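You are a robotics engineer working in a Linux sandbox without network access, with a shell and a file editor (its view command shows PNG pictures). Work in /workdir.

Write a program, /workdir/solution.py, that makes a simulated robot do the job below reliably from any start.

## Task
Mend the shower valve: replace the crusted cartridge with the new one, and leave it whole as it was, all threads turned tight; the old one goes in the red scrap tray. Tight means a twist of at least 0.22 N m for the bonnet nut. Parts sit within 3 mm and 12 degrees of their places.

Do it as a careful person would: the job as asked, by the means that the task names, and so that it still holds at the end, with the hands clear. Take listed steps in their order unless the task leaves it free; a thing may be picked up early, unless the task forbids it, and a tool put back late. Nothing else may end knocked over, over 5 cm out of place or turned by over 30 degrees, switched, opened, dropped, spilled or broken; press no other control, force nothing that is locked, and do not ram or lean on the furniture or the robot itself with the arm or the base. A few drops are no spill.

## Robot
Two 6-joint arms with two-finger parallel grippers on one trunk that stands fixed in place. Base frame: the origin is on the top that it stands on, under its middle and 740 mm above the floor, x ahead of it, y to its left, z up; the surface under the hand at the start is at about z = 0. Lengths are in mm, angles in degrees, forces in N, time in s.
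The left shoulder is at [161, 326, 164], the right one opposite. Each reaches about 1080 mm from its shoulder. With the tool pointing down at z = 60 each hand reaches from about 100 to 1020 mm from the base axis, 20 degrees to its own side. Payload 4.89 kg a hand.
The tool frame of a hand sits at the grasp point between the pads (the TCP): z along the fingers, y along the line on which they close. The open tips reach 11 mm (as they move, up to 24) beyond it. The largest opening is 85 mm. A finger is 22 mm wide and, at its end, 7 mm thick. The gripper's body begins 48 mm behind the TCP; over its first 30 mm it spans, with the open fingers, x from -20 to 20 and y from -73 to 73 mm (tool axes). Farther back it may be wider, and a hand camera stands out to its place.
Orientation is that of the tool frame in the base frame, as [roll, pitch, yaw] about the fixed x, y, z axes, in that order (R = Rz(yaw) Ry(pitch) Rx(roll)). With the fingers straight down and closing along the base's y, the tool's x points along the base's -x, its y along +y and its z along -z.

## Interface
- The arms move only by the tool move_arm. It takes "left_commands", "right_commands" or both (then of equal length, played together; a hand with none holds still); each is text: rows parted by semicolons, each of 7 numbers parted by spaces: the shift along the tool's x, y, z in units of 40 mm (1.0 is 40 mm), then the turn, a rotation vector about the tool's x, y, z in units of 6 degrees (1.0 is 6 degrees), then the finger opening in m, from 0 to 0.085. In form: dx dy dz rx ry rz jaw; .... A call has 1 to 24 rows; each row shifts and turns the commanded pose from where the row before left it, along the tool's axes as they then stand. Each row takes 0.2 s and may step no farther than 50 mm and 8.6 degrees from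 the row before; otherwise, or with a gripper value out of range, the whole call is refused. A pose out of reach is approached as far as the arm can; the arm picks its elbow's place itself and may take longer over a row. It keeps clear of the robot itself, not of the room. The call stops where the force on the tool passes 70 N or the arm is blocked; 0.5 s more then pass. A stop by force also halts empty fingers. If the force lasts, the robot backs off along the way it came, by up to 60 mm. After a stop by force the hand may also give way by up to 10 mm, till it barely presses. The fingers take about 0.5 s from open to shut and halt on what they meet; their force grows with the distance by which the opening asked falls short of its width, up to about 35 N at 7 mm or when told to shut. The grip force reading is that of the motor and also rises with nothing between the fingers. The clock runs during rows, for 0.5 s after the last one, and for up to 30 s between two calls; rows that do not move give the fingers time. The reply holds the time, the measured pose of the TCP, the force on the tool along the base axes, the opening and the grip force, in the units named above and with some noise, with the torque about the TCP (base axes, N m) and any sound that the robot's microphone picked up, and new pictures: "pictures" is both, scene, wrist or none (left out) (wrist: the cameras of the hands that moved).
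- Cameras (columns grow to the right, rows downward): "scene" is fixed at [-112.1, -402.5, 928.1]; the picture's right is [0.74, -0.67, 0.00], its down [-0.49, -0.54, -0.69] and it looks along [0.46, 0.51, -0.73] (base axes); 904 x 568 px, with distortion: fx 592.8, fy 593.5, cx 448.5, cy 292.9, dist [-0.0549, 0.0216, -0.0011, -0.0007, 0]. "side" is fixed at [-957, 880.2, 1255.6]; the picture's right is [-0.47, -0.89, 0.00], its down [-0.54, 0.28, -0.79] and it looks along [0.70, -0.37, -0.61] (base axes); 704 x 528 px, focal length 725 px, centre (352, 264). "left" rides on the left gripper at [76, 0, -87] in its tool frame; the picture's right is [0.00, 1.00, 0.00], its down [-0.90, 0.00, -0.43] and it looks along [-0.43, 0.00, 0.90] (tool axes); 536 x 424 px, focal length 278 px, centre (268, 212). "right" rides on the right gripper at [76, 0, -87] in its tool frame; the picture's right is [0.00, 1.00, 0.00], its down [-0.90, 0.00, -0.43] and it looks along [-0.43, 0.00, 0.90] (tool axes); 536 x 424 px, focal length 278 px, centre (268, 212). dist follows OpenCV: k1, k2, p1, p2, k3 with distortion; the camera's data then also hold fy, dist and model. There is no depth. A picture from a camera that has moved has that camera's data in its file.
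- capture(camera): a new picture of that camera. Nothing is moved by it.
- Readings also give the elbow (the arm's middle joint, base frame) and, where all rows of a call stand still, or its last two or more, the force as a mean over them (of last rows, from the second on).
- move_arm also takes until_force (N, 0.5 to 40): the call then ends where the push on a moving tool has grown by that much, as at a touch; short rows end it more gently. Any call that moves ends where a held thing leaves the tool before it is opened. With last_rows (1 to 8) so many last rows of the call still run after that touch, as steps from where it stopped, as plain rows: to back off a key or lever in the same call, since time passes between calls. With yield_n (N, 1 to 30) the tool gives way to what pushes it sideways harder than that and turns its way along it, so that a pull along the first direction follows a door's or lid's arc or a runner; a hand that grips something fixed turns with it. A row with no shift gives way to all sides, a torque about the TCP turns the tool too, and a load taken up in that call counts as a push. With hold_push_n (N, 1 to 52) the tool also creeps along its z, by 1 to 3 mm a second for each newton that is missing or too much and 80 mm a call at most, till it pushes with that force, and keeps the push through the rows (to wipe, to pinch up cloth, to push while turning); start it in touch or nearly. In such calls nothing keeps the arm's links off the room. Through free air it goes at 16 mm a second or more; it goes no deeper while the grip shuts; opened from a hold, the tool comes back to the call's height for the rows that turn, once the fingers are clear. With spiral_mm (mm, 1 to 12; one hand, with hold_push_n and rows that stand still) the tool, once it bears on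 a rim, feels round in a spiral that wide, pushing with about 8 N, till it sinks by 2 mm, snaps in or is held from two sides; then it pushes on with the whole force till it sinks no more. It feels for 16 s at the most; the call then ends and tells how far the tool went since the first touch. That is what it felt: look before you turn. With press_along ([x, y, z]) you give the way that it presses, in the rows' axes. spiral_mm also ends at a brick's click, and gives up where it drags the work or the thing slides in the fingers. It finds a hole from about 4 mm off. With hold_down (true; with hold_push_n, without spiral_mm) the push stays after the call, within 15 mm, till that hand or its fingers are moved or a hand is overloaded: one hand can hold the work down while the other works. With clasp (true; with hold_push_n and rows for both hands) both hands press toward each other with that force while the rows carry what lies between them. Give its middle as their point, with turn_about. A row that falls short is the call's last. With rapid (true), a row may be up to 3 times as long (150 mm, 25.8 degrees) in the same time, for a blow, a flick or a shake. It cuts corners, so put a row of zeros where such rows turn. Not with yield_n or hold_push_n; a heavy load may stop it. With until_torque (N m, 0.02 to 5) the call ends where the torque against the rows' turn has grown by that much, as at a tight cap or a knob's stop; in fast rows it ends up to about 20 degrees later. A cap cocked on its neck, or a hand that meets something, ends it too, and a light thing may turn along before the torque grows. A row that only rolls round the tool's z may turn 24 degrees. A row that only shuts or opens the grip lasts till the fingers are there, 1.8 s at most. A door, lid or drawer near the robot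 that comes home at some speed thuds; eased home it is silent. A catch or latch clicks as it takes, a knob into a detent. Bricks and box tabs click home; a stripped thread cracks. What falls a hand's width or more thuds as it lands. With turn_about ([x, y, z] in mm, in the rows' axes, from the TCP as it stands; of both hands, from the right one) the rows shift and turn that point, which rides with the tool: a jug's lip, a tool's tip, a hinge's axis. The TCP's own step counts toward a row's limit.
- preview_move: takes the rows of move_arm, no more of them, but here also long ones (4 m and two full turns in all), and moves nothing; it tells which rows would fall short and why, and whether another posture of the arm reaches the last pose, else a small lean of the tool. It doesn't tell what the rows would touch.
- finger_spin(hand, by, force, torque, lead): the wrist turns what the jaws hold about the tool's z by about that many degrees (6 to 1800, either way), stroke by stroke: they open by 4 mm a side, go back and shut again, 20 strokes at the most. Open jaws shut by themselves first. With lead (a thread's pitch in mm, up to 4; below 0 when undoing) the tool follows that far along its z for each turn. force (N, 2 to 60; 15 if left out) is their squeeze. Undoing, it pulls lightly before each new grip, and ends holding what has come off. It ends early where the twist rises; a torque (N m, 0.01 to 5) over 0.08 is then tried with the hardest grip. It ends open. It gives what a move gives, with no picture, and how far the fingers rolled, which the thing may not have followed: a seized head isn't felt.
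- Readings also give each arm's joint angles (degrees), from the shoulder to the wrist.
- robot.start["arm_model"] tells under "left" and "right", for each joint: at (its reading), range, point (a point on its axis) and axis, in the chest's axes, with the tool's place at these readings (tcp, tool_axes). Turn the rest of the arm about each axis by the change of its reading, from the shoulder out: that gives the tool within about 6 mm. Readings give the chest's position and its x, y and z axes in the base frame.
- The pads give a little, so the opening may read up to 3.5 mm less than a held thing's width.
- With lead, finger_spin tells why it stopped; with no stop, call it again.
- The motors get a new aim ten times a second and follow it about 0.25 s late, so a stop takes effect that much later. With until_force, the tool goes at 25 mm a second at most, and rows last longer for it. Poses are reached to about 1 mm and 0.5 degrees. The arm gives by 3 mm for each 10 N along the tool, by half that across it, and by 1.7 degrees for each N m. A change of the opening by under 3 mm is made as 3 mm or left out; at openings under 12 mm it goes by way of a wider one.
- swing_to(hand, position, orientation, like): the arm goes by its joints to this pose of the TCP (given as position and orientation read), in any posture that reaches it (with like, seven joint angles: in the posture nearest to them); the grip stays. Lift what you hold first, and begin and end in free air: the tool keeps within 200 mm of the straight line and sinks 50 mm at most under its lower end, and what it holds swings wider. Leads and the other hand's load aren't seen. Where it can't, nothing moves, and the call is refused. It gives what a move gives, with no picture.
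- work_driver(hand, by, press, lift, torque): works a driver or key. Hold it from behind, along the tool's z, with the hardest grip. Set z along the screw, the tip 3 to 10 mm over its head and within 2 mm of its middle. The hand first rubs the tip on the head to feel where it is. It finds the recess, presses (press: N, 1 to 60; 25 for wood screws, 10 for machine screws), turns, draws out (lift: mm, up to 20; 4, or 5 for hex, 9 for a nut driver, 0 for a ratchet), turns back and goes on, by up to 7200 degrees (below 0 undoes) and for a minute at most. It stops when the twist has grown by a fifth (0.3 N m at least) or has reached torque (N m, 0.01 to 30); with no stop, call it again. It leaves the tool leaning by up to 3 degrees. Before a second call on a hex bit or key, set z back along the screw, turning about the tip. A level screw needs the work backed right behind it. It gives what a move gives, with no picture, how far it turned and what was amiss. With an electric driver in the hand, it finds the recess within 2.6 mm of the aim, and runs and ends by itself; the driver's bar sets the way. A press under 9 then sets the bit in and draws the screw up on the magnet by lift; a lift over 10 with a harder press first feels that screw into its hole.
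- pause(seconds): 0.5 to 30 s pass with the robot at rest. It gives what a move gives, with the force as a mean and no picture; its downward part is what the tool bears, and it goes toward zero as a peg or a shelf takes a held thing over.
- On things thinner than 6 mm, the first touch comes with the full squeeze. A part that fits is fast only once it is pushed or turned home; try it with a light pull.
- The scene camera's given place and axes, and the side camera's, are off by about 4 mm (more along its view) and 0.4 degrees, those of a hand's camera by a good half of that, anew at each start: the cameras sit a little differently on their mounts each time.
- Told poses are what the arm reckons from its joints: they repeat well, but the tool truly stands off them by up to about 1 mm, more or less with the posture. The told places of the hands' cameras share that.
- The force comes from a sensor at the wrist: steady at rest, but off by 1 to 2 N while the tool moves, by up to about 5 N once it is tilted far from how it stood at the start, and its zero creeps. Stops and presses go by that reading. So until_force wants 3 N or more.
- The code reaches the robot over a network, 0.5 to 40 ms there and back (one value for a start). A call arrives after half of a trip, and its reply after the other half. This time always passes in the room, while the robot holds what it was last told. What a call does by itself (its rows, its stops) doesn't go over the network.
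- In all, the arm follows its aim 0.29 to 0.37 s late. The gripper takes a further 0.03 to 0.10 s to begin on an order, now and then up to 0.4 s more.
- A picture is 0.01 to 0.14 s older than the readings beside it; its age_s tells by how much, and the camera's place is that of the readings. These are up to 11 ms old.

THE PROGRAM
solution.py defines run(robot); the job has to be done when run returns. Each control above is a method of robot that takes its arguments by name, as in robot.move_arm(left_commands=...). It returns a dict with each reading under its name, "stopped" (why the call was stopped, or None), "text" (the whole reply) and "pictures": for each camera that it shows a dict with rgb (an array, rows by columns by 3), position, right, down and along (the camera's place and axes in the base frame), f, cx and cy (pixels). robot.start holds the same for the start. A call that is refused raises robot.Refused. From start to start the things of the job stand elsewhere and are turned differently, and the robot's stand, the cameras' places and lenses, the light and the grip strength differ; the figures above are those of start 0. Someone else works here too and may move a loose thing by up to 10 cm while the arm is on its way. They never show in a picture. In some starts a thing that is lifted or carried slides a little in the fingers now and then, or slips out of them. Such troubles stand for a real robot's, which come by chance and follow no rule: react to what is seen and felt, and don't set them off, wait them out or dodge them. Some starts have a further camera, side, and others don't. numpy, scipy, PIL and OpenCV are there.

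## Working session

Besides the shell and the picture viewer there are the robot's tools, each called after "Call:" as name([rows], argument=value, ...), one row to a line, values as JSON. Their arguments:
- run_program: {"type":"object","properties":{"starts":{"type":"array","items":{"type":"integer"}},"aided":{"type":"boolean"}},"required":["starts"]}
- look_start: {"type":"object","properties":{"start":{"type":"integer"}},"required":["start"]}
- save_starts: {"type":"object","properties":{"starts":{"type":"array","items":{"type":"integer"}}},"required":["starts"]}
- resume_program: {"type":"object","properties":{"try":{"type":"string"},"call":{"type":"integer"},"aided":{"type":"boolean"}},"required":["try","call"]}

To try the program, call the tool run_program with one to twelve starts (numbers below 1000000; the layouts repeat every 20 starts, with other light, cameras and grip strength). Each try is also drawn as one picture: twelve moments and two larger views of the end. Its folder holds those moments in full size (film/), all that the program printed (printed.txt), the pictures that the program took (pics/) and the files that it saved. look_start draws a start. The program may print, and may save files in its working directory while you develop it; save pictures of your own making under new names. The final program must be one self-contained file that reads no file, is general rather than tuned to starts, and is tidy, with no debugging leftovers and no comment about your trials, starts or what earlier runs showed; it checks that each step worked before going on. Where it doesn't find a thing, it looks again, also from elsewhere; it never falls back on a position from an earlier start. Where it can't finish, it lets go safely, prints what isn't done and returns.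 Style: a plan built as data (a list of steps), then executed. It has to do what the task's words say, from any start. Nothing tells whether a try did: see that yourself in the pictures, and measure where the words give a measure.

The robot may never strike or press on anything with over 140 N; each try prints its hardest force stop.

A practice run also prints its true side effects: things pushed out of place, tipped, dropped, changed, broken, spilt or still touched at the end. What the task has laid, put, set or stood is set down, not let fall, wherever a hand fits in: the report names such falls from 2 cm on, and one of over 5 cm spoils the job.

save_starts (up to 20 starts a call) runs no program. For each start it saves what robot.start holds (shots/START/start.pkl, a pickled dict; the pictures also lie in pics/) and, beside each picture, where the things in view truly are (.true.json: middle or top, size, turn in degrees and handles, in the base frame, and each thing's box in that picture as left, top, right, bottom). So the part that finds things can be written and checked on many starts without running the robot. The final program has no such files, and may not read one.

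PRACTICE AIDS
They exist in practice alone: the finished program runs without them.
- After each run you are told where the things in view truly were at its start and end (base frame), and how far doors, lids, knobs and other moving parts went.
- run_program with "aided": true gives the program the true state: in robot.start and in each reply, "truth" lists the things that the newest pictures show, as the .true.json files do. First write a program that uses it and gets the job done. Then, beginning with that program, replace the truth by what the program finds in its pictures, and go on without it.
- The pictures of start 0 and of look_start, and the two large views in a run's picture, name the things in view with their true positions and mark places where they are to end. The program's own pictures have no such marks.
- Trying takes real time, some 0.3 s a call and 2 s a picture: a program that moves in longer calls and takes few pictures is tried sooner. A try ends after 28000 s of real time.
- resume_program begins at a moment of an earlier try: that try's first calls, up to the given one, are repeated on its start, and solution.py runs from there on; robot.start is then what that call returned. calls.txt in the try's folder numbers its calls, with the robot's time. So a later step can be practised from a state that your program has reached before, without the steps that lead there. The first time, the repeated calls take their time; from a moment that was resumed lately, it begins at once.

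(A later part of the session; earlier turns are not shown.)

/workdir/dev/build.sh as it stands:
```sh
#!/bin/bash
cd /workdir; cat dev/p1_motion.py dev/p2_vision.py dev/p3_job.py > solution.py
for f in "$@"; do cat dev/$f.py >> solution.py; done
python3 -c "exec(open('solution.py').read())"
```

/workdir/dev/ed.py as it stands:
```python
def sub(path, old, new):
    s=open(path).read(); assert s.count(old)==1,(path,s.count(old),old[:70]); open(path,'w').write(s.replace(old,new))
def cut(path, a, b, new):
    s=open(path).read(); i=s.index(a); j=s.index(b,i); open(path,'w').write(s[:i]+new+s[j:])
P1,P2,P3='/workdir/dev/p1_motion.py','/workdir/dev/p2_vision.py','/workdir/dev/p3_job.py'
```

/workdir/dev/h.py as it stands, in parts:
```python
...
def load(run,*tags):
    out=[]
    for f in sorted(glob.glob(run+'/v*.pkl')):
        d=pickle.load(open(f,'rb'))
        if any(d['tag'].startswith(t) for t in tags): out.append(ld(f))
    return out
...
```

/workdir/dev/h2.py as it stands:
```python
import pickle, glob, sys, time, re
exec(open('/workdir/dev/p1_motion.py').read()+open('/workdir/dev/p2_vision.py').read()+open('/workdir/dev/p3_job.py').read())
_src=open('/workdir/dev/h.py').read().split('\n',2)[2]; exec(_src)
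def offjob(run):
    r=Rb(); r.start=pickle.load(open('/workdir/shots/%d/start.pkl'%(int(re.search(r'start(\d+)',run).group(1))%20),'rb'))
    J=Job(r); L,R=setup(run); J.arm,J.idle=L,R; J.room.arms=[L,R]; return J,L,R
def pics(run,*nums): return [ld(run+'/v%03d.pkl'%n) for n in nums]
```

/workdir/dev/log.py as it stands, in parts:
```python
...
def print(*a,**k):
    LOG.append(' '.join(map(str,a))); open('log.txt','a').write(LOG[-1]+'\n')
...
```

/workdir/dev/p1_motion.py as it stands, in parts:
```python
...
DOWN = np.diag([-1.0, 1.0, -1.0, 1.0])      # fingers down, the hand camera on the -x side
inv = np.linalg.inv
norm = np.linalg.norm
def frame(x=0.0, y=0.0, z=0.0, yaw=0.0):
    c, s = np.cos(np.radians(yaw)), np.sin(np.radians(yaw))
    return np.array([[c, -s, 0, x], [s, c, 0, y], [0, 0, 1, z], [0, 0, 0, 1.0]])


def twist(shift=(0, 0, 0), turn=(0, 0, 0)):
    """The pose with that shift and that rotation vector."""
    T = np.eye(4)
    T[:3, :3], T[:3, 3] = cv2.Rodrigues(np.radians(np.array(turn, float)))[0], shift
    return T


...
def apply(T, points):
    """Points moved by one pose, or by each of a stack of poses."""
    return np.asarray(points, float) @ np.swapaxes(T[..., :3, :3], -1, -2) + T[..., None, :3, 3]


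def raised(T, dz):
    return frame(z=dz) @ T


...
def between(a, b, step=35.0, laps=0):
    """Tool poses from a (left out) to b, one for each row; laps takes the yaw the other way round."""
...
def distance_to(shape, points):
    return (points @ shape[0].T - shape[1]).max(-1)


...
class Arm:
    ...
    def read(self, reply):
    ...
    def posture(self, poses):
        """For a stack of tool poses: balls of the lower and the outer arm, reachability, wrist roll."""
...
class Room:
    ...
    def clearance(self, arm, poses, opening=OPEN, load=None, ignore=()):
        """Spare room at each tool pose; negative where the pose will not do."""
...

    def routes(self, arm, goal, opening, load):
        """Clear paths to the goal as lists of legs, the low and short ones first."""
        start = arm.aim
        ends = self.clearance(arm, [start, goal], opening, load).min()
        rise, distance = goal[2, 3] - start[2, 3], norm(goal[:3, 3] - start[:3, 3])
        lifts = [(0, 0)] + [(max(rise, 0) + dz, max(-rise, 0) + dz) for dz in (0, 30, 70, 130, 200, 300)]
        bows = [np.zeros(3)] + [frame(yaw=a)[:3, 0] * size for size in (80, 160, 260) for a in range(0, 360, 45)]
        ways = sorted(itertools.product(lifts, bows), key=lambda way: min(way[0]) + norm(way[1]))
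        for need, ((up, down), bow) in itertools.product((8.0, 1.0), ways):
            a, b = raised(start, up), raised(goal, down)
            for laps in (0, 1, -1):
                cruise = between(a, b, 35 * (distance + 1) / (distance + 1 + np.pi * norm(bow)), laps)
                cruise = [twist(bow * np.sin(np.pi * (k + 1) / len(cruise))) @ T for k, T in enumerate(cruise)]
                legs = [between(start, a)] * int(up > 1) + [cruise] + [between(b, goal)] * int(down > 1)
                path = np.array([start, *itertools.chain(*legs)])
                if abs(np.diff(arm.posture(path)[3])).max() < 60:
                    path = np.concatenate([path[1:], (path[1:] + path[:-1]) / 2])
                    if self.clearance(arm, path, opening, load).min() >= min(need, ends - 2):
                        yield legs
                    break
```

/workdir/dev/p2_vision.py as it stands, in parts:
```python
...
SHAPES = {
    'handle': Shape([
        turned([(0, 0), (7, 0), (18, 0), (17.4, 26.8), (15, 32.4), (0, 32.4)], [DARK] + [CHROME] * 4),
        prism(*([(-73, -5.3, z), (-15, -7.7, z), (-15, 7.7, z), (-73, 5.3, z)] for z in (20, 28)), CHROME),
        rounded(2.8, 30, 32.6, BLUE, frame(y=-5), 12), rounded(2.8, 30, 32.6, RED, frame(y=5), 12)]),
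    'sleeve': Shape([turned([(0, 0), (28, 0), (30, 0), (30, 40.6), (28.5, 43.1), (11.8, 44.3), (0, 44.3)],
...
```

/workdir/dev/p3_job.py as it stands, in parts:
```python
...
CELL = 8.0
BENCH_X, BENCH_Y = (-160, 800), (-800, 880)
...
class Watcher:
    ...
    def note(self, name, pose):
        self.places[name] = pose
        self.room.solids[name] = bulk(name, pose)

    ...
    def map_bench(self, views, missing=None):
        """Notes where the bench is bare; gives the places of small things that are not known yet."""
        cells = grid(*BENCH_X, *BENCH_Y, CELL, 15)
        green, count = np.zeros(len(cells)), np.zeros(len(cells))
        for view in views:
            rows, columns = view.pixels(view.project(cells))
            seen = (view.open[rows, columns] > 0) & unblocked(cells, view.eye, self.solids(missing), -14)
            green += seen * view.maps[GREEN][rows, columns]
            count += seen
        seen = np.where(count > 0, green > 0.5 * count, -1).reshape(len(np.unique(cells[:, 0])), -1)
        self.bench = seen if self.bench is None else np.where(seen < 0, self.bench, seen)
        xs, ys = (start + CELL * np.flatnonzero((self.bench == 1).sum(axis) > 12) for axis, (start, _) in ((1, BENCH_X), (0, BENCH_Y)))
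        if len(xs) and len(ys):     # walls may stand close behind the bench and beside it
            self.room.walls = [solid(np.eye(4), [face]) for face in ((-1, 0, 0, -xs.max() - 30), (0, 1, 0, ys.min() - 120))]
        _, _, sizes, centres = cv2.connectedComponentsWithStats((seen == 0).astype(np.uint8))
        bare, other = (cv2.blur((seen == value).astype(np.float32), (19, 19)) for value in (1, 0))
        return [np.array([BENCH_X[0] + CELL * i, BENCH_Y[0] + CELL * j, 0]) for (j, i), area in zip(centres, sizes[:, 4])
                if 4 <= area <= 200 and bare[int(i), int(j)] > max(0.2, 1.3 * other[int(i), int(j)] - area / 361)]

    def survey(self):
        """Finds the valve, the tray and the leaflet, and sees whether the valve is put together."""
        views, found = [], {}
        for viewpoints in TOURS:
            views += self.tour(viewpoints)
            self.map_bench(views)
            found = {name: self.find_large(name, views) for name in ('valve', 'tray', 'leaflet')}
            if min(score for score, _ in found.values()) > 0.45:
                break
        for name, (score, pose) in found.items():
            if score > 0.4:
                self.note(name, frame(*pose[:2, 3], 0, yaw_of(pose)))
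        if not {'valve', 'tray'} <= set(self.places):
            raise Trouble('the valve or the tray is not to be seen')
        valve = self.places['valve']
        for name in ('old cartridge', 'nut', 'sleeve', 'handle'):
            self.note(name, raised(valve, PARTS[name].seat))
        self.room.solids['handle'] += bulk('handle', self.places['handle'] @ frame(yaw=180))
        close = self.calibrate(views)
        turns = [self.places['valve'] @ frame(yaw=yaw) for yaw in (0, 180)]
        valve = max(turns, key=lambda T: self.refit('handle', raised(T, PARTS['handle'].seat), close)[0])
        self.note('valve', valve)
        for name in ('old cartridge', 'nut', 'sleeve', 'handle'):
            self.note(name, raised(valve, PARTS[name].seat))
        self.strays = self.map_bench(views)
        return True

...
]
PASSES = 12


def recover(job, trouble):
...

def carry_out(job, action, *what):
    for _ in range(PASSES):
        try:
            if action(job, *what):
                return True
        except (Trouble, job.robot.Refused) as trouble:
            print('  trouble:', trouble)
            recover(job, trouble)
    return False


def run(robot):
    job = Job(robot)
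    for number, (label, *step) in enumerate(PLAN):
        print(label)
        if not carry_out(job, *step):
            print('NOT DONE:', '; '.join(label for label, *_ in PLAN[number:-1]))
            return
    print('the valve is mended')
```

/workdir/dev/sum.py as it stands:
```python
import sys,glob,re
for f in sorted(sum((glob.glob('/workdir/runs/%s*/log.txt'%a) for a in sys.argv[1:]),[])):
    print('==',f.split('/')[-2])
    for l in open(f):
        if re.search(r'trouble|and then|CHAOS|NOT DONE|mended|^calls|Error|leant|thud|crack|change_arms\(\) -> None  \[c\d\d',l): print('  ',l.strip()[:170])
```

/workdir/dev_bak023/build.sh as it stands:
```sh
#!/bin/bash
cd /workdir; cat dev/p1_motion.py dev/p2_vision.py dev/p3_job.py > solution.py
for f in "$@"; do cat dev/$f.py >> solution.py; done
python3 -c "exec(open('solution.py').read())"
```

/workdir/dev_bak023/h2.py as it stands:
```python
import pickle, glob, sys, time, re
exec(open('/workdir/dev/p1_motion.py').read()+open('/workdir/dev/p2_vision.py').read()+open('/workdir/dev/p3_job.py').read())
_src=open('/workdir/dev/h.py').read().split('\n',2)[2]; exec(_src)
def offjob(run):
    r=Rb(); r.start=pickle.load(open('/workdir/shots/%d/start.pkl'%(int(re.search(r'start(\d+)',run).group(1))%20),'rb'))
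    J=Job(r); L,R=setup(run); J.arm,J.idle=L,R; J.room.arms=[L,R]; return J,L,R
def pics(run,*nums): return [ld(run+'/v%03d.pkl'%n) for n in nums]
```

Call:
run_program(starts=[6], aided=true)

```text
start 6: the program ran to its end; ended at 2715 s after 1298 calls; force stops 0; side effects: shower nut on the floor; picture: runs/027_start6/film.png
truly, at the start (base frame, mm): new cartridge middle [213.0, -90.0, 41.0], turned -89.0 degrees; lever handle middle [282.0, 90.0, 113.0], turned -90.0 degrees; trim sleeve middle [310.0, 90.0, 72.0], turned -90.0 degrees; red scrap tray top [227.0, 349.0, 4.0], turned -114.0 degrees; leaflet middle [616.0, 54.0, 133.0], turned -99.0 degrees; green coil middle [510.0, 630.0, 14.0], turned -173.0 degrees
truly, at the end (base frame, mm): new cartridge middle [213.0, -90.0, 41.0], turned -89.0 degrees; lever handle middle [328.0, -128.0, 16.0], turned -90.0 degrees; trim sleeve middle [400.0, 304.0, 22.0], turned -29.0 degrees; crusted cartridge middle [308.0, 90.0, 77.0], turned -90.0 degrees; red scrap tray top [227.0, 349.0, 4.0], turned -114.0 degrees; leaflet middle [619.0, 53.0, 133.0], turned -100.0 degrees; scrap tray middle [227.0, 349.0, 15.0], turned -114.0 degrees
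NOT DONE: unscrew the bonnet nut; put the crusted cartridge in the scrap tray; p | calls 1298 time 2715.0 cpu 678 | troubles 14
```

```bash
cd /workdir && grep -A45 "CHAOS drop nut off" runs/027_start6/log.txt | cut -c1-170 | head -50; python3 dev/sum.py 027 | uniq -c | tail -32
```

```text
  CHAOS drop nut off <361.5 143.4 173.6 y-60 t41>
   [269 481s move_arm] heard: thud
  trouble: the held thing left the tool
    let_go() -> None  [c272 v55 0.0s] 
    recognise(nut, [361.55 143.39   0.  ], [2]) -> (0.32, <310.3 89.4 57.4 y4 t0>)  [c278 v57 12.8s] v57
    map_bench([4], nut) -> [5]  [c290 v61 0.4s] ([(784, -300), (784, 275), (784, 420), (776, 547), (780, 609)], [-790.0, -688.0])
    recognise(nut, [784.73 275.64   0.  ], [2]) -> (0.07, <805.6 328.0 32.3 y179 t180>)  [c298 v63 4.9s] v63
    recognise(nut, [784. 420.   0.], [2]) -> (0.13, <804.2 468.6 32.3 y-179 t180>)  [c305 v65 3.2s] v65
    recognise(nut, [776.   547.56   0.  ], [2]) -> (0.16, <809.4 495.2 27.0 y179 t90>)  [c312 v67 3.2s] v67
    recognise(nut, [780.75 609.25   0.  ], [2]) -> (0.18, <777.3 557.6 26.8 y-0 t89>)  [c319 v69 3.5s] v69
    map_bench([7], nut) -> [2]  [c342 v76 0.7s] ([(786, 274), (784, 507)], [-798.0, -688.0])
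    recognise(nut, [786.8 274.4   0. ], [2]) -> (0.15, <808.0 326.7 27.1 y-177 t90>)  [c349 v78 5.1s] v78
    recognise(nut, [784.31 507.73   0.  ], [2]) -> (0.15, <809.9 567.6 27.0 y-178 t90>)  [c356 v80 3.3s] v80
    recognise(nut, [309.67  90.25   0.  ], [2]) -> (0.29, <304.7 85.3 50.0 y-2 t0>)  [c364 v82 12.8s] v82
      travel False <310.0 90.4 110.3 y-150 t0> -> <229.1 308.2 110.0 y-90 t0> 0.2s
    recognise(nut, [229.15 348.17   0.  ], [2]) -> (0.22, <317.6 216.9 39.1 y-171 t90>)  [c380 v84 10.4s] v84
    locate(nut) raised, calls 272-380 TRUE [-2732.0, 1229.0, -713.0] y-152.0 t90
  trouble: the nut is not to be seen
    let_go() -> None  [c382 v84 0.0s] 
    change_arms() -> None  [c385 v84 0.0s] 
    calibrate() -> [3]  [c394 v87 0.4s] <309.7 90.1 0.0 y-0 t0> mount [ 0.59 -0.06  0.2 ]
    recognise(nut, [361.55 143.39   0.  ], [2]) -> (0.34, <299.7 15.9 51.7 y177 t110>)  [c400 v89 12.8s] v89
    map_bench([4], nut) -> [1]  [c412 v93 0.4s] ([(784, -480)], [-798.0, -688.0])
    recognise(nut, [ 784. -480.    0.], [1]) -> (0.07, <808.8 -435.9 27.1 y-179 t90>)  [c415 v94 1.2s] v94
    map_bench([7], nut) -> [1]  [c437 v101 0.7s] ([(783, 522)], [-798.0, -704.0])
    recognise(nut, [309.74  90.13   0.  ], [2]) -> (0.27, <311.0 91.4 57.4 y3 t0>)  [c444 v103 12.7s] v103
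    recognise(nut, [229.15 348.17   0.  ], [2]) -> (0.42, <298.0 227.6 35.1 y65 t53>)  [c450 v105 10.5s] v105
    locate(nut) raised, calls 394-450 TRUE [-2732.0, 1229.0, -713.0] y-152.0 t90
  trouble: the nut is not to be seen
    let_go() -> None  [c452 v105 0.0s] 
    change_arms() -> None  [c454 v105 0.0s] 
    calibrate() -> [4]  [c467 v109 0.5s] <309.8 90.3 0.0 y0 t0> mount [1.41 1.16 0.31]
    recognise(nut, [361.55 143.39   0.  ], [2]) -> (0.25, <293.8 9.7 53.2 y2 t157>)  [c473 v111 13.0s] v111
    map_bench([4], nut) -> [5]  [c485 v115 0.4s] ([(783, -297), (771, 548), (784, 275), (784, 423), (780, 612)], [-790.0, -696.0])
    recognise(nut, [784.73 275.64   0.  ], [2]) -> (0.05, <802.4 258.3 -0.0 y-1 t0>)  [c493 v117 5.0s] v117
    recognise(nut, [784.57 423.43   0.  ], [2]) -> (0.16, <777.3 477.1 26.8 y1 t89>)  [c500 v119 3.4s] v119
    recognise(nut, [771.43 548.57   0.  ], [2]) -> (0.19, <808.3 492.4 27.1 y-180 t90>)  [c507 v121 3.8s] v121
    recognise(nut, [780.86 612.86   0.  ], [2]) -> (0.18, <777.0 567.7 26.9 y-2 t90>)  [c514 v123 3.6s] v123
    map_bench([7], nut) -> [2]  [c537 v130 0.7s] ([(787, 273), (784, 507)], [-798.0, -688.0])
    recognise(nut, [787.79 273.89   0.  ], [1]) -> (0.11, <808.0 323.2 32.3 y-180 t180>)  [c540 v131 2.8s] v131
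    recognise(nut, [784.31 507.73   0.  ], [2]) -> (0.16, <777.1 539.4 26.9 y0 t90>)  [c547 v133 3.4s] v133
    recognise(nut, [309.82  90.27   0.  ], [2]) -> (0.31, <335.4 4.7 52.8 y-48 t133>)  [c553 v135 12.7s] v135
    recognise(nut, [229.15 348.17   0.  ], [2]) -> (0.44, <287.7 221.7 26.4 y64 t51>)  [c559 v137 10.6s] v137
    locate(nut) raised, calls 467-559 TRUE [-2732.0, 1229.0, -713.0] y-152.0 t90
  trouble: the nut is not to be seen
    let_go() -> None  [c561 v137 0.0s] 
      1    CHAOS plan {np.str_('sleeve off'), np.str_('nut off')}
      1    CHAOS drop sleeve off <348.4 183.7 135.9 y-102 t0>
      1    trouble: the held thing left the tool
      1    trouble: the sleeve is no longer where it was
      1    [267 478s move_arm] heard: thud
      1    CHAOS drop nut off <361.5 143.4 173.6 y-60 t41>
      1    [269 481s move_arm] heard: thud
      1    trouble: the held thing left the tool
      1    trouble: the nut is not to be seen
      1    change_arms() -> None  [c385 v84 0.0s]
      1    trouble: the nut is not to be seen
      1    change_arms() -> None  [c454 v105 0.0s]
      1    trouble: the nut is not to be seen
      1    change_arms() -> None  [c563 v137 0.0s]
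      1    trouble: the nut is not to be seen
      1    change_arms() -> None  [c634 v158 0.0s]
      1    trouble: the nut is not to be seen
      1    change_arms() -> None  [c746 v191 0.0s]
      1    trouble: the nut is not to be seen
      1    change_arms() -> None  [c813 v211 0.0s]
      1    trouble: the nut is not to be seen
      1    change_arms() -> None  [c929 v245 0.0s]
      1    trouble: the nut is not to be seen
      1    change_arms() -> None  [c995 v265 0.0s]
      1    trouble: the nut is not to be seen
      1    change_arms() -> None  [c1107 v298 0.0s]
      1    trouble: the nut is not to be seen
      1    change_arms() -> None  [c1179 v319 0.0s]
      1    trouble: the nut is not to be seen
      1    change_arms() -> None  [c1289 v351 0.0s]
      1    NOT DONE: unscrew the bonnet nut; put the crusted cartridge in the scrap tray; put the new cartridge in; screw the bonnet nut on tight; put the sleeve back; put the handl
      1    calls 1298 time 2715.0 cpu 678
```

```bash
cd /workdir && cat > dev/t18.py <<'EOF'
import pickle,glob,numpy as np,sys
for run in sorted(sum((glob.glob('runs/%s*'%a) for a in sys.argv[1:]),[])):
    last={}; prev=None
    for f in sorted(glob.glob(run+'/v*.pkl')):
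        d=pickle.load(open(f,'rb'))
        for t in d['truth'] or []:
            c=np.array(t.get('centre') or t['top']); n=t['name']; hand=np.linalg.norm(c-d['p'])
            if n in last and np.linalg.norm(c-last[n][0])>15 and hand>45 and last[n][3]>45:
                print(run[5:],n,last[n][0],'->',c,'tilt',t.get('tilt'),'|',last[n][1],last[n][2],'->',f[-7:-4],d['tag'])
            last[n]=(c,f[-7:-4],d['tag'],hand)
EOF
python3 dev/t18.py 019 020 021 022 023 024 | head -40
```

```text
019_start3 lever handle [332. 174.  16.] -> [390. 128.  16.] tilt 0 | 059 after sleeve -> 060 look handle
020_start13 lever handle [212.   5.  16.] -> [154.  77.  16.] tilt 0 | 064 over handle -> 065 at handle
020_start15 lever handle [280. -10. 125.] -> [280. -10. 149.] tilt 12 | 014 held handle -> 015 held handle
020_start15 lever handle [280. -10. 149.] -> [ 185. -194.   34.] tilt 12 | 015 held handle -> 016 held handle
020_start15 lever handle [ 185. -194.   34.] -> [ 188. -197.   16.] tilt 0 | 016 held handle -> 017 after handle
023_start5 trim sleeve [495.  -1.  22.] -> [502. -69.  22.] tilt 0 | 077 locate sleeve -> 078 gauge nut
```

```bash
cd /workdir && python3 - <<'EOF'
exec(open('/workdir/dev/ed.py').read())
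cut(P1,"    def routes(self","@@@@" if False else "        start = arm.aim\n",'''    def sag(self, arm, cruise, floor, opening, load):
        """The path brought down close to what is under it, so that a load could never fall far."""
        path, sinking = np.array(cruise), np.ones(len(cruise), bool)
        while sinking.any():
            lower = frame(z=-8) @ path
            sinking &= (lower[:, 2, 3] >= floor) & (self.clearance(arm, lower, opening, load) >= 14)
            path[sinking] = lower[sinking]
        rows = np.arange(len(path))
        path[:, 2, 3] = (path[:, 2, 3] - 22 * (abs(rows - rows[:, None]) - 1).clip(0)).max(1)
        return list(path)

    def routes(self, arm, goal, opening, load):
        """Clear paths to the goal as lists of legs, the low and short ones first."""
''')
s=open(P1).read(); i=s.index("        for need, ((up, down), bow) in")
s=s[:i]+'''        step = 35 if load is None else 18

        def legs_of(cruise):
            before, after = cruise[0][2, 3] > start[2, 3] + 1, cruise[-1][2, 3] > goal[2, 3] + 1
            return [between(start, cruise[0])] * int(before) + [cruise[1:]] + [between(cruise[-1], goal)] * int(after)

        def is_clear(legs, need):
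            path = np.array([start, *itertools.chain(*legs)])
            path = np.concatenate([path[1:], (path[1:] + path[:-1]) / 2])
            return self.clearance(arm, path, opening, load).min() >= min(need, ends - 2)

        for need, ((up, down), bow) in itertools.product((8.0, 1.0), ways):
            a, b = raised(start, up), raised(goal, down)
            for laps in (0, 1, -1):
                cruise = [a] + between(a, b, step * (distance + 1) / (distance + 1 + np.pi * norm(bow)), laps)
                cruise = [twist(bow * np.sin(np.pi * k / (len(cruise) - 1))) @ T for k, T in enumerate(cruise)]
                if abs(np.diff(arm.posture(np.array(cruise))[3])).max() < 60:
                    if is_clear(legs_of(cruise), need):
                        if load is not None:
                            floor = np.r_[start[2, 3], np.full(len(cruise) - 2, min(start[2, 3], goal[2, 3])), goal[2, 3]]
                            low = legs_of(self.sag(arm, cruise, floor, opening, load))
                            if is_clear(low, need):
                                yield low
                        yield legs_of(cruise)
                    break
'''
open(P1,'w').write(s)
cut(P3,"        return [np.array([BENCH_X[0] + CELL * i","    def survey(",'''        places = [np.array([BENCH_X[0] + CELL * i, BENCH_Y[0] + CELL * j, 0]) for (j, i), area in zip(centres, sizes[:, 4])
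                  if 4 <= area <= 200 and bare[int(i), int(j)] > max(0.2, 1.3 * other[int(i), int(j)] - area / 361)]
        return [place for place in places if all(distance_to(wall, place) > 34 for wall in self.room.walls)]

''')
cut(P3,"def carry_out(","def run(",'''def carry_out(job, action, *what):
    changes = 0
    for _ in range(PASSES):
        try:
            if action(job, *what):
                return True
        except (Trouble, job.robot.Refused) as trouble:
            print('  trouble:', trouble)
            changes += isinstance(trouble, OutOfReach)
            recover(job, trouble)
            if changes == ARM_CHANGES:
                break
    return False


''')
sub(P3,"PASSES = 12\n","PASSES, ARM_CHANGES = 16, 6     # at the most, for one step\n")
EOF
cat > dev/t19.py <<'EOF'
exec(open('/workdir/dev/h2.py').read())
J,L,R=offjob('runs/025_start6')
V=frame(310,90); J.note('valve',V); J.note('tray',frame(227,349,0,-24)); J.note('leaflet',frame(616,54,0,-9)@frame(-96))
J.note('old cartridge',raised(V,36)); J.note('handle',frame(356,-128));  J.note('new cartridge',frame(213,-90))
hold=inv(frame(0,0,25)@DOWN); load=apply(hold,SHAPES['nut'].corners[::7])
for a,b in ((frame(310,90,161,-30),frame(460,330,47,20)),(frame(460,330,47,20),frame(310,90,161,-30)),(frame(310,90,161,-30),frame(310,90,163,-30))):
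    L.aim=a@DOWN; t=time.time()
    legs=next(J.room.routes(L,b@DOWN,54,load)); print(time.time()-t)
    for l in legs: print([tuple(int(v) for v in T[:3,3]) for T in l])
EOF
python3 dev/t19.py;  dev/build.sh spy log chaos c1
```

```text
0.2084493637084961
[(319, 105, 161), (328, 120, 161), (338, 135, 161), (347, 150, 161), (356, 165, 139), (366, 180, 117), (375, 195, 95), (385, 210, 73), (394, 225, 65), (403, 240, 65), (413, 255, 65), (422, 270, 57), (431, 285, 49), (441, 300, 49), (450, 315, 49), (460, 330, 49)]
[(460, 330, 47)]
0.18177437782287598
[(460, 330, 49)]
[(450, 315, 49), (441, 300, 49), (431, 285, 49), (422, 270, 57), (413, 255, 65), (403, 240, 65), (394, 225, 65), (385, 210, 73), (375, 195, 95), (366, 180, 117), (356, 165, 139), (347, 150, 161), (338, 135, 161), (328, 120, 161), (319, 105, 161), (310, 90, 161)]
0.011052370071411133
[(310, 90, 163)]
[(310, 90, 163)]
```

Call:
run_program(starts=[1,3,4,7,8,10], aided=true)

```text
start 1: the program ran to its end; ended at 1207 s after 732 calls; force stops 0; side effects: none; picture: runs/028_start1/film.png
truly, at the start (base frame, mm): new cartridge middle [259.0, -267.0, 41.0], turned 6.0 degrees; lever handle middle [282.0, -10.0, 113.0], turned -90.0 degrees; trim sleeve middle [310.0, -10.0, 72.0], turned -90.0 degrees; red scrap tray top [263.0, 282.0, 4.0], turned -117.0 degrees; leaflet middle [555.0, 126.0, 133.0], turned -80.0 degrees; green coil middle [510.0, 530.0, 14.0], turned -173.0 degrees
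truly, at the end (base frame, mm): new cartridge middle [259.0, -267.0, 41.0], turned 6.0 degrees; lever handle middle [372.0, -233.0, 16.0], turned -114.0 degrees; bonnet nut middle [520.0, -320.0, 16.0], turned -172.0 degrees; trim sleeve middle [511.0, -192.0, 22.0], turned 90.0 degrees; crusted cartridge middle [262.0, 281.0, 45.0], turned -27.0 degrees; red scrap tray top [263.0, 282.0, 4.0], turned -117.0 degrees; leaflet middle [555.0, 126.0, 133.0], turned -80.0 degrees; scrap tray middle [263.0, 282.0, 15.0], turned -117.0 degrees
NOT DONE: put the crusted cartridge in the scrap tray; put the new cartridge in; | calls 732 time 1206.8 cpu 113 | troubles 7

start 3: the program ran to its end; ended at 1248 s after 719 calls; force stops 0; side effects: none; picture: runs/028_start3/film.png
truly, at the start (base frame, mm): new cartridge middle [341.0, -224.0, 41.0], turned -160.0 degrees; lever handle middle [232.0, -60.0, 113.0], turned -90.0 degrees; trim sleeve middle [260.0, -60.0, 72.0], turned -90.0 degrees; red scrap tray top [183.0, 205.0, 4.0], turned -105.0 degrees; leaflet middle [585.0, -44.0, 133.0], turned -97.0 degrees
truly, at the end (base frame, mm): new cartridge middle [341.0, -224.0, 41.0], turned -160.0 degrees; lever handle middle [360.0, 160.0, 16.0], turned -91.0 degrees; bonnet nut middle [408.0, -145.0, 16.0], turned 106.0 degrees; trim sleeve middle [424.0, 40.0, 22.0], turned 90.0 degrees; crusted cartridge middle [183.0, 206.0, 45.0], turned -138.0 degrees; red scrap tray top [183.0, 205.0, 4.0], turned -105.0 degrees; scrap tray middle [183.0, 205.0, 15.0], turned -105.0 degrees; leaflet middle [585.0, -44.0, 133.0], turned -97.0 degrees
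NOT DONE: put the crusted cartridge in the scrap tray; put the new cartridge in; | calls 719 time 1248.1 cpu 116 | troubles 7

start 4: the program ran to its end; ended at 1252 s after 800 calls; force stops 0; side effects: none; picture: runs/028_start4/film.png
truly, at the start (base frame, mm): new cartridge middle [324.0, -23.0, 41.0], turned 62.0 degrees; lever handle middle [282.0, 190.0, 113.0], turned -90.0 degrees; trim sleeve middle [310.0, 190.0, 72.0], turned -90.0 degrees; red scrap tray top [329.0, 474.0, 4.0], turned -103.0 degrees; leaflet middle [525.0, 131.0, 133.0], turned -101.0 degrees; green coil middle [510.0, 730.0, 14.0], turned -173.0 degrees; scrap tray middle [329.0, 474.0, 15.0], turned -103.0 degrees
truly, at the end (base frame, mm): new cartridge middle [324.0, -23.0, 41.0], turned 62.0 degrees; lever handle middle [507.0, 456.0, 16.0], turned -115.0 degrees; bonnet nut middle [392.0, -153.0, 16.0], turned -46.0 degrees; trim sleeve middle [264.0, -120.0, 22.0], turned -60.0 degrees; crusted cartridge middle [329.0, 476.0, 45.0], turned -165.0 degrees; red scrap tray top [329.0, 474.0, 4.0], turned -103.0 degrees; leaflet middle [525.0, 131.0, 133.0], turned -101.0 degrees; scrap tray middle [329.0, 474.0, 15.0], turned -103.0 degrees
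NOT DONE: put the crusted cartridge in the scrap tray; put the new cartridge in; | calls 800 time 1252.3 cpu 122 | troubles 8

start 7: the program ran to its end; ended at 1331 s after 757 calls; force stops 0; side effects: none; picture: runs/028_start7/film.png
truly, at the start (base frame, mm): new cartridge middle [184.0, -289.0, 41.0], turned -1.0 degrees; lever handle middle [282.0, -10.0, 113.0], turned -90.0 degrees; trim sleeve middle [310.0, -10.0, 72.0], turned -90.0 degrees; red scrap tray top [279.0, 267.0, 4.0], turned -110.0 degrees; leaflet middle [569.0, 38.0, 133.0], turned -82.0 degrees; green coil middle [510.0, 531.0, 14.0], turned -173.0 degrees
truly, at the end (base frame, mm): new cartridge middle [184.0, -289.0, 41.0], turned -1.0 degrees; lever handle middle [318.0, -238.0, 16.0], turned -40.0 degrees; bonnet nut middle [488.0, 335.0, 16.0], turned -142.0 degrees; trim sleeve middle [366.0, -429.0, 30.0], turned 90.0 degrees; crusted cartridge middle [278.0, 267.0, 45.0], turned -50.0 degrees; red scrap tray top [279.0, 267.0, 4.0], turned -110.0 degrees; leaflet middle [569.0, 38.0, 133.0], turned -82.0 degrees; scrap tray middle [279.0, 267.0, 15.0], turned -110.0 degrees
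NOT DONE: put the crusted cartridge in the scrap tray; put the new cartridge in; | calls 757 time 1331.2 cpu 136 | troubles 8

start 8: the program ran to its end; ended at 1534 s after 768 calls; force stops 0; side effects: none; picture: runs/028_start8/film.png
truly, at the start (base frame, mm): new cartridge middle [280.0, -104.0, 41.0], turned -131.0 degrees; lever handle middle [282.0, 140.0, 113.0], turned -90.0 degrees; trim sleeve middle [310.0, 140.0, 72.0], turned -90.0 degrees; red scrap tray top [254.0, 418.0, 4.0], turned -98.0 degrees; scrap tray middle [254.0, 418.0, 15.0], turned -98.0 degrees; green coil middle [510.0, 680.0, 14.0], turned -173.0 degrees; leaflet middle [586.0, 234.0, 133.0], turned -106.0 degrees
truly, at the end (base frame, mm): new cartridge middle [280.0, -104.0, 41.0], turned -131.0 degrees; lever handle middle [400.0, -66.0, 12.0], turned -97.0 degrees; bonnet nut middle [345.0, -81.0, 24.0], turned -84.0 degrees; trim sleeve middle [425.0, 360.0, 22.0], turned -90.0 degrees; crusted cartridge middle [308.0, 140.0, 77.0], turned -90.0 degrees; red scrap tray top [254.0, 418.0, 4.0], turned -98.0 degrees; leaflet middle [586.0, 234.0, 133.0], turned -106.0 degrees; scrap tray middle [254.0, 418.0, 15.0], turned -98.0 degrees
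NOT DONE: unscrew the bonnet nut; put the crusted cartridge in the scrap tray; p | calls 768 time 1533.7 cpu 376 | troubles 7

start 10: the program ran to its end; ended at 1198 s after 717 calls; force stops 0; side effects: none; picture: runs/028_start10/film.png
truly, at the start (base frame, mm): new cartridge middle [286.0, -90.0, 41.0], turned 103.0 degrees; lever handle middle [232.0, 140.0, 113.0], turned -90.0 degrees; trim sleeve middle [260.0, 140.0, 72.0], turned -90.0 degrees; red scrap tray top [315.0, 432.0, 4.0], turned -113.0 degrees; leaflet middle [545.0, 50.0, 133.0], turned -81.0 degrees; green coil middle [460.0, 680.0, 14.0], turned -173.0 degrees; scrap tray middle [315.0, 432.0, 15.0], turned -113.0 degrees
truly, at the end (base frame, mm): new cartridge middle [286.0, -90.0, 41.0], turned 103.0 degrees; lever handle middle [389.0, -54.0, 16.0], turned -100.0 degrees; bonnet nut middle [367.0, -168.0, 16.0], turned -138.0 degrees; trim sleeve middle [472.0, 352.0, 22.0], turned 90.0 degrees; crusted cartridge middle [316.0, 431.0, 45.0], turned -53.0 degrees; red scrap tray top [315.0, 432.0, 4.0], turned -113.0 degrees; leaflet middle [545.0, 50.0, 133.0], turned -81.0 degrees; scrap tray middle [315.0, 432.0, 15.0], turned -113.0 degrees
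NOT DONE: put the crusted cartridge in the scrap tray; put the new cartridge in; | calls 717 time 1198.4 cpu 84 | troubles 9
```

```bash
cd /workdir && python3 dev/sum.py 028 | grep -v -E "thud|CHAOS plan|: the held thing left the tool$|^   calls" | uniq -c
```

```text
      1 == 028_start1
      1    CHAOS drop nut off <340.1 -145.7 98.5 y-58 t31>
      1    trouble: the tray is not to be seen
      1    change_arms() -> None  [c370 v80 0.0s]
      1    trouble: the tray is not to be seen
      1    change_arms() -> None  [c439 v101 0.0s]
      1    trouble: the tray is not to be seen
      1    change_arms() -> None  [c509 v122 0.0s]
      1    trouble: the tray is not to be seen
      1    change_arms() -> None  [c579 v143 0.0s]
      1    trouble: the tray is not to be seen
      1    change_arms() -> None  [c649 v164 0.0s]
      1    trouble: the tray is not to be seen
      1    change_arms() -> None  [c719 v185 0.0s]
      1    NOT DONE: put the crusted cartridge in the scrap tray; put the new cartridge in; screw the bonnet nut on tight; put the sleeve back; put the handle back
      1 == 028_start10
      1    CHAOS drop handle off <426.8 -61.9 58.0 y1 t33>
      1    trouble: stopped in row 10 (left hand): the held thing left the tool; the commanded pose is now the measured one
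      1    trouble: stopped in row 13 (left hand): the held thing left the tool; the commanded pose is now the measured one
      1    trouble: the tray is not to be seen
      1    change_arms() -> None  [c356 v75 0.0s]
      1    trouble: the tray is not to be seen
      1    change_arms() -> None  [c426 v95 0.0s]
      1    trouble: the tray is not to be seen
      1    change_arms() -> None  [c491 v115 0.0s]
      1    trouble: the tray is not to be seen
      1    change_arms() -> None  [c565 v136 0.0s]
      1    trouble: the tray is not to be seen
      1    change_arms() -> None  [c634 v157 0.0s]
      1    trouble: the tray is not to be seen
      1    change_arms() -> None  [c704 v177 0.0s]
      1    NOT DONE: put the crusted cartridge in the scrap tray; put the new cartridge in; screw the bonnet nut on tight; put the sleeve back; put the handle back
      1 == 028_start3
      1    CHAOS drop old cartridge off <195.4 245.1 70.1 y-84 t48>
      1    trouble: the tray is not to be seen
      1    change_arms() -> None  [c363 v84 0.0s]
      1    trouble: the tray is not to be seen
      1    change_arms() -> None  [c433 v105 0.0s]
      1    trouble: the tray is not to be seen
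      1    change_arms() -> None  [c498 v125 0.0s]
      1    trouble: the tray is not to be seen
      1    change_arms() -> None  [c569 v146 0.0s]
      1    trouble: the tray is not to be seen
      1    change_arms() -> None  [c639 v167 0.0s]
      1    trouble: the tray is not to be seen
      1    change_arms() -> None  [c710 v188 0.0s]
      1    NOT DONE: put the crusted cartridge in the scrap tray; put the new cartridge in; screw the bonnet nut on tight; put the sleeve back; put the handle back
      1 == 028_start4
      1    CHAOS drop handle off <223.5 191.8 97.9 y-0 t0>
      1    trouble: stopped in row 9 (left hand): the held thing left the tool; the commanded pose is now the measured one
      1    trouble: the tray is not to be seen
      1    change_arms() -> None  [c450 v95 0.0s]
      1    trouble: the tray is not to be seen
      1    change_arms() -> None  [c517 v114 0.0s]
      1    trouble: the tray is not to be seen
      1    change_arms() -> None  [c586 v135 0.0s]
      1    trouble: the tray is not to be seen
      1    change_arms() -> None  [c649 v153 0.0s]
      1    trouble: the tray is not to be seen
      1    change_arms() -> None  [c720 v174 0.0s]
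      1    trouble: the tray is not to be seen
      1    change_arms() -> None  [c787 v193 0.0s]
      1    NOT DONE: put the crusted cartridge in the scrap tray; put the new cartridge in; screw the bonnet nut on tight; put the sleeve back; put the handle back
      1 == 028_start7
      1    CHAOS drop sleeve off <395.7 -159.6 103.8 y-9 t50>
      1    CHAOS drop nut off <329.0 -145.2 108.2 y47 t43>
      1    trouble: the tray is not to be seen
      1    change_arms() -> None  [c397 v99 0.0s]
      1    trouble: the tray is not to be seen
      1    change_arms() -> None  [c466 v120 0.0s]
      1    trouble: the tray is not to be seen
      1    change_arms() -> None  [c536 v141 0.0s]
      1    trouble: the tray is not to be seen
      1    change_arms() -> None  [c605 v162 0.0s]
      1    trouble: the tray is not to be seen
      1    change_arms() -> None  [c674 v183 0.0s]
      1    trouble: the tray is not to be seen
      1    change_arms() -> None  [c744 v204 0.0s]
      1    NOT DONE: put the crusted cartridge in the scrap tray; put the new cartridge in; screw the bonnet nut on tight; put the sleeve back; put the handle back
      1 == 028_start8
      1    CHAOS drop nut off <356.9 -96.4 87.2 y19 t22>
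      1    trouble: the nut is not to be seen
      1    change_arms() -> None  [c297 v65 0.0s]
      1    trouble: the nut is not to be seen
      1    change_arms() -> None  [c385 v92 0.0s]
      1    trouble: the nut is not to be seen
      1    change_arms() -> None  [c487 v120 0.0s]
      1    trouble: the nut is not to be seen
      1    change_arms() -> None  [c576 v147 0.0s]
      1    trouble: the nut is not to be seen
      1    change_arms() -> None  [c668 v175 0.0s]
      1    trouble: the nut is not to be seen
      1    change_arms() -> None  [c759 v203 0.0s]
      1    NOT DONE: unscrew the bonnet nut; put the crusted cartridge in the scrap tray; put the new cartridge in; screw the bonnet nut on tight; put the sleeve back; put the handl
```

```bash
cd /workdir && grep -B6 -m1 "trouble: the tray is not" runs/028_start1/log.txt | cut -c1-150; grep -A8 "CHAOS drop nut" runs/028_start8/log.txt | cut -c1-170; grep -m1 "locate(nut) raised" runs/028_start8/log.txt; grep -n "def vacant" -A5 dev/p3_job.py
N=$(grep -A4 "CHAOS drop nut" runs/028_start8/log.txt | grep -m1 recognise | sed 's/.* v//'); python3 dev/pk.py runs/028_start8/v0$((N-1)).pkl runs/028_start8/v0$N.pkl -c 2
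```

```text
    recognise(tray, [262.64 282.44  -0.  ], [2]) -> (0.00, None)  [c320 v65 0.4s] v65
    find_large(tray, [4]) -> (0.78, <261.7 282.1 -0.7 y153 t0>)  [c332 v69 2.2s] 
    recognise(tray, [261.68 282.06  -0.72], [2]) -> (0.00, None)  [c338 v71 0.4s] v71
    find_large(tray, [7]) -> (0.78, <262.5 284.2 -1.7 y153 t0>)  [c360 v78 3.0s] 
    recognise(tray, [262.51 284.18  -1.74], [2]) -> (0.00, None)  [c366 v80 0.4s] v80
    locate(tray) raised, calls 314-366 TRUE [263.0, 282.0, 4.0] y-27.0 tNone
  trouble: the tray is not to be seen
  CHAOS drop nut off <356.9 -96.4 87.2 y19 t22>
  trouble: the held thing left the tool
    let_go() -> None  [c202 v38 0.0s] 
    recognise(nut, [356.93 -96.45   0.  ], [2]) -> (0.43, <327.7 20.0 39.1 y82 t90>)  [c208 v40 7.9s] v40
    map_bench([4], nut) -> [2]  [c220 v44 0.4s] ([(40, -140), (340, -98)], [-790.0, -640.0])
    recognise(nut, [340.  -98.4   0. ], [2]) -> (0.36, <348.3 33.8 34.9 y-29 t56>)  [c226 v46 7.6s] v46
    recognise(nut, [  40. -140.    0.], [2]) -> (0.00, <356.9 -96.4 0.0 y19 t0>)  [c232 v48 1.4s] v48
    map_bench([7], nut) -> [2]  [c254 v55 0.6s] ([(48, -11), (337, -94)], [-790.0, -640.0])
    recognise(nut, [337.82 -94.18   0.  ], [2]) -> (0.57, <355.0 -79.6 -5.9 y-4 t3>)  [c260 v57 9.1s] v57
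    locate(nut) raised, calls 202-293 TRUE [345.0, -81.0, 24.0] y6.0 t19
297:    def vacant(self, name, pose):
298-        """Whether the part could be at the pose: not within another thing, unless nested on the valve."""
299-        others = self.solids(name)
300-        return self.on_valve(pose) or min(distance_to(shape, middle_of(name, pose)) for shape in others) > 8
301-
302-    def on_valve(self, pose):
```

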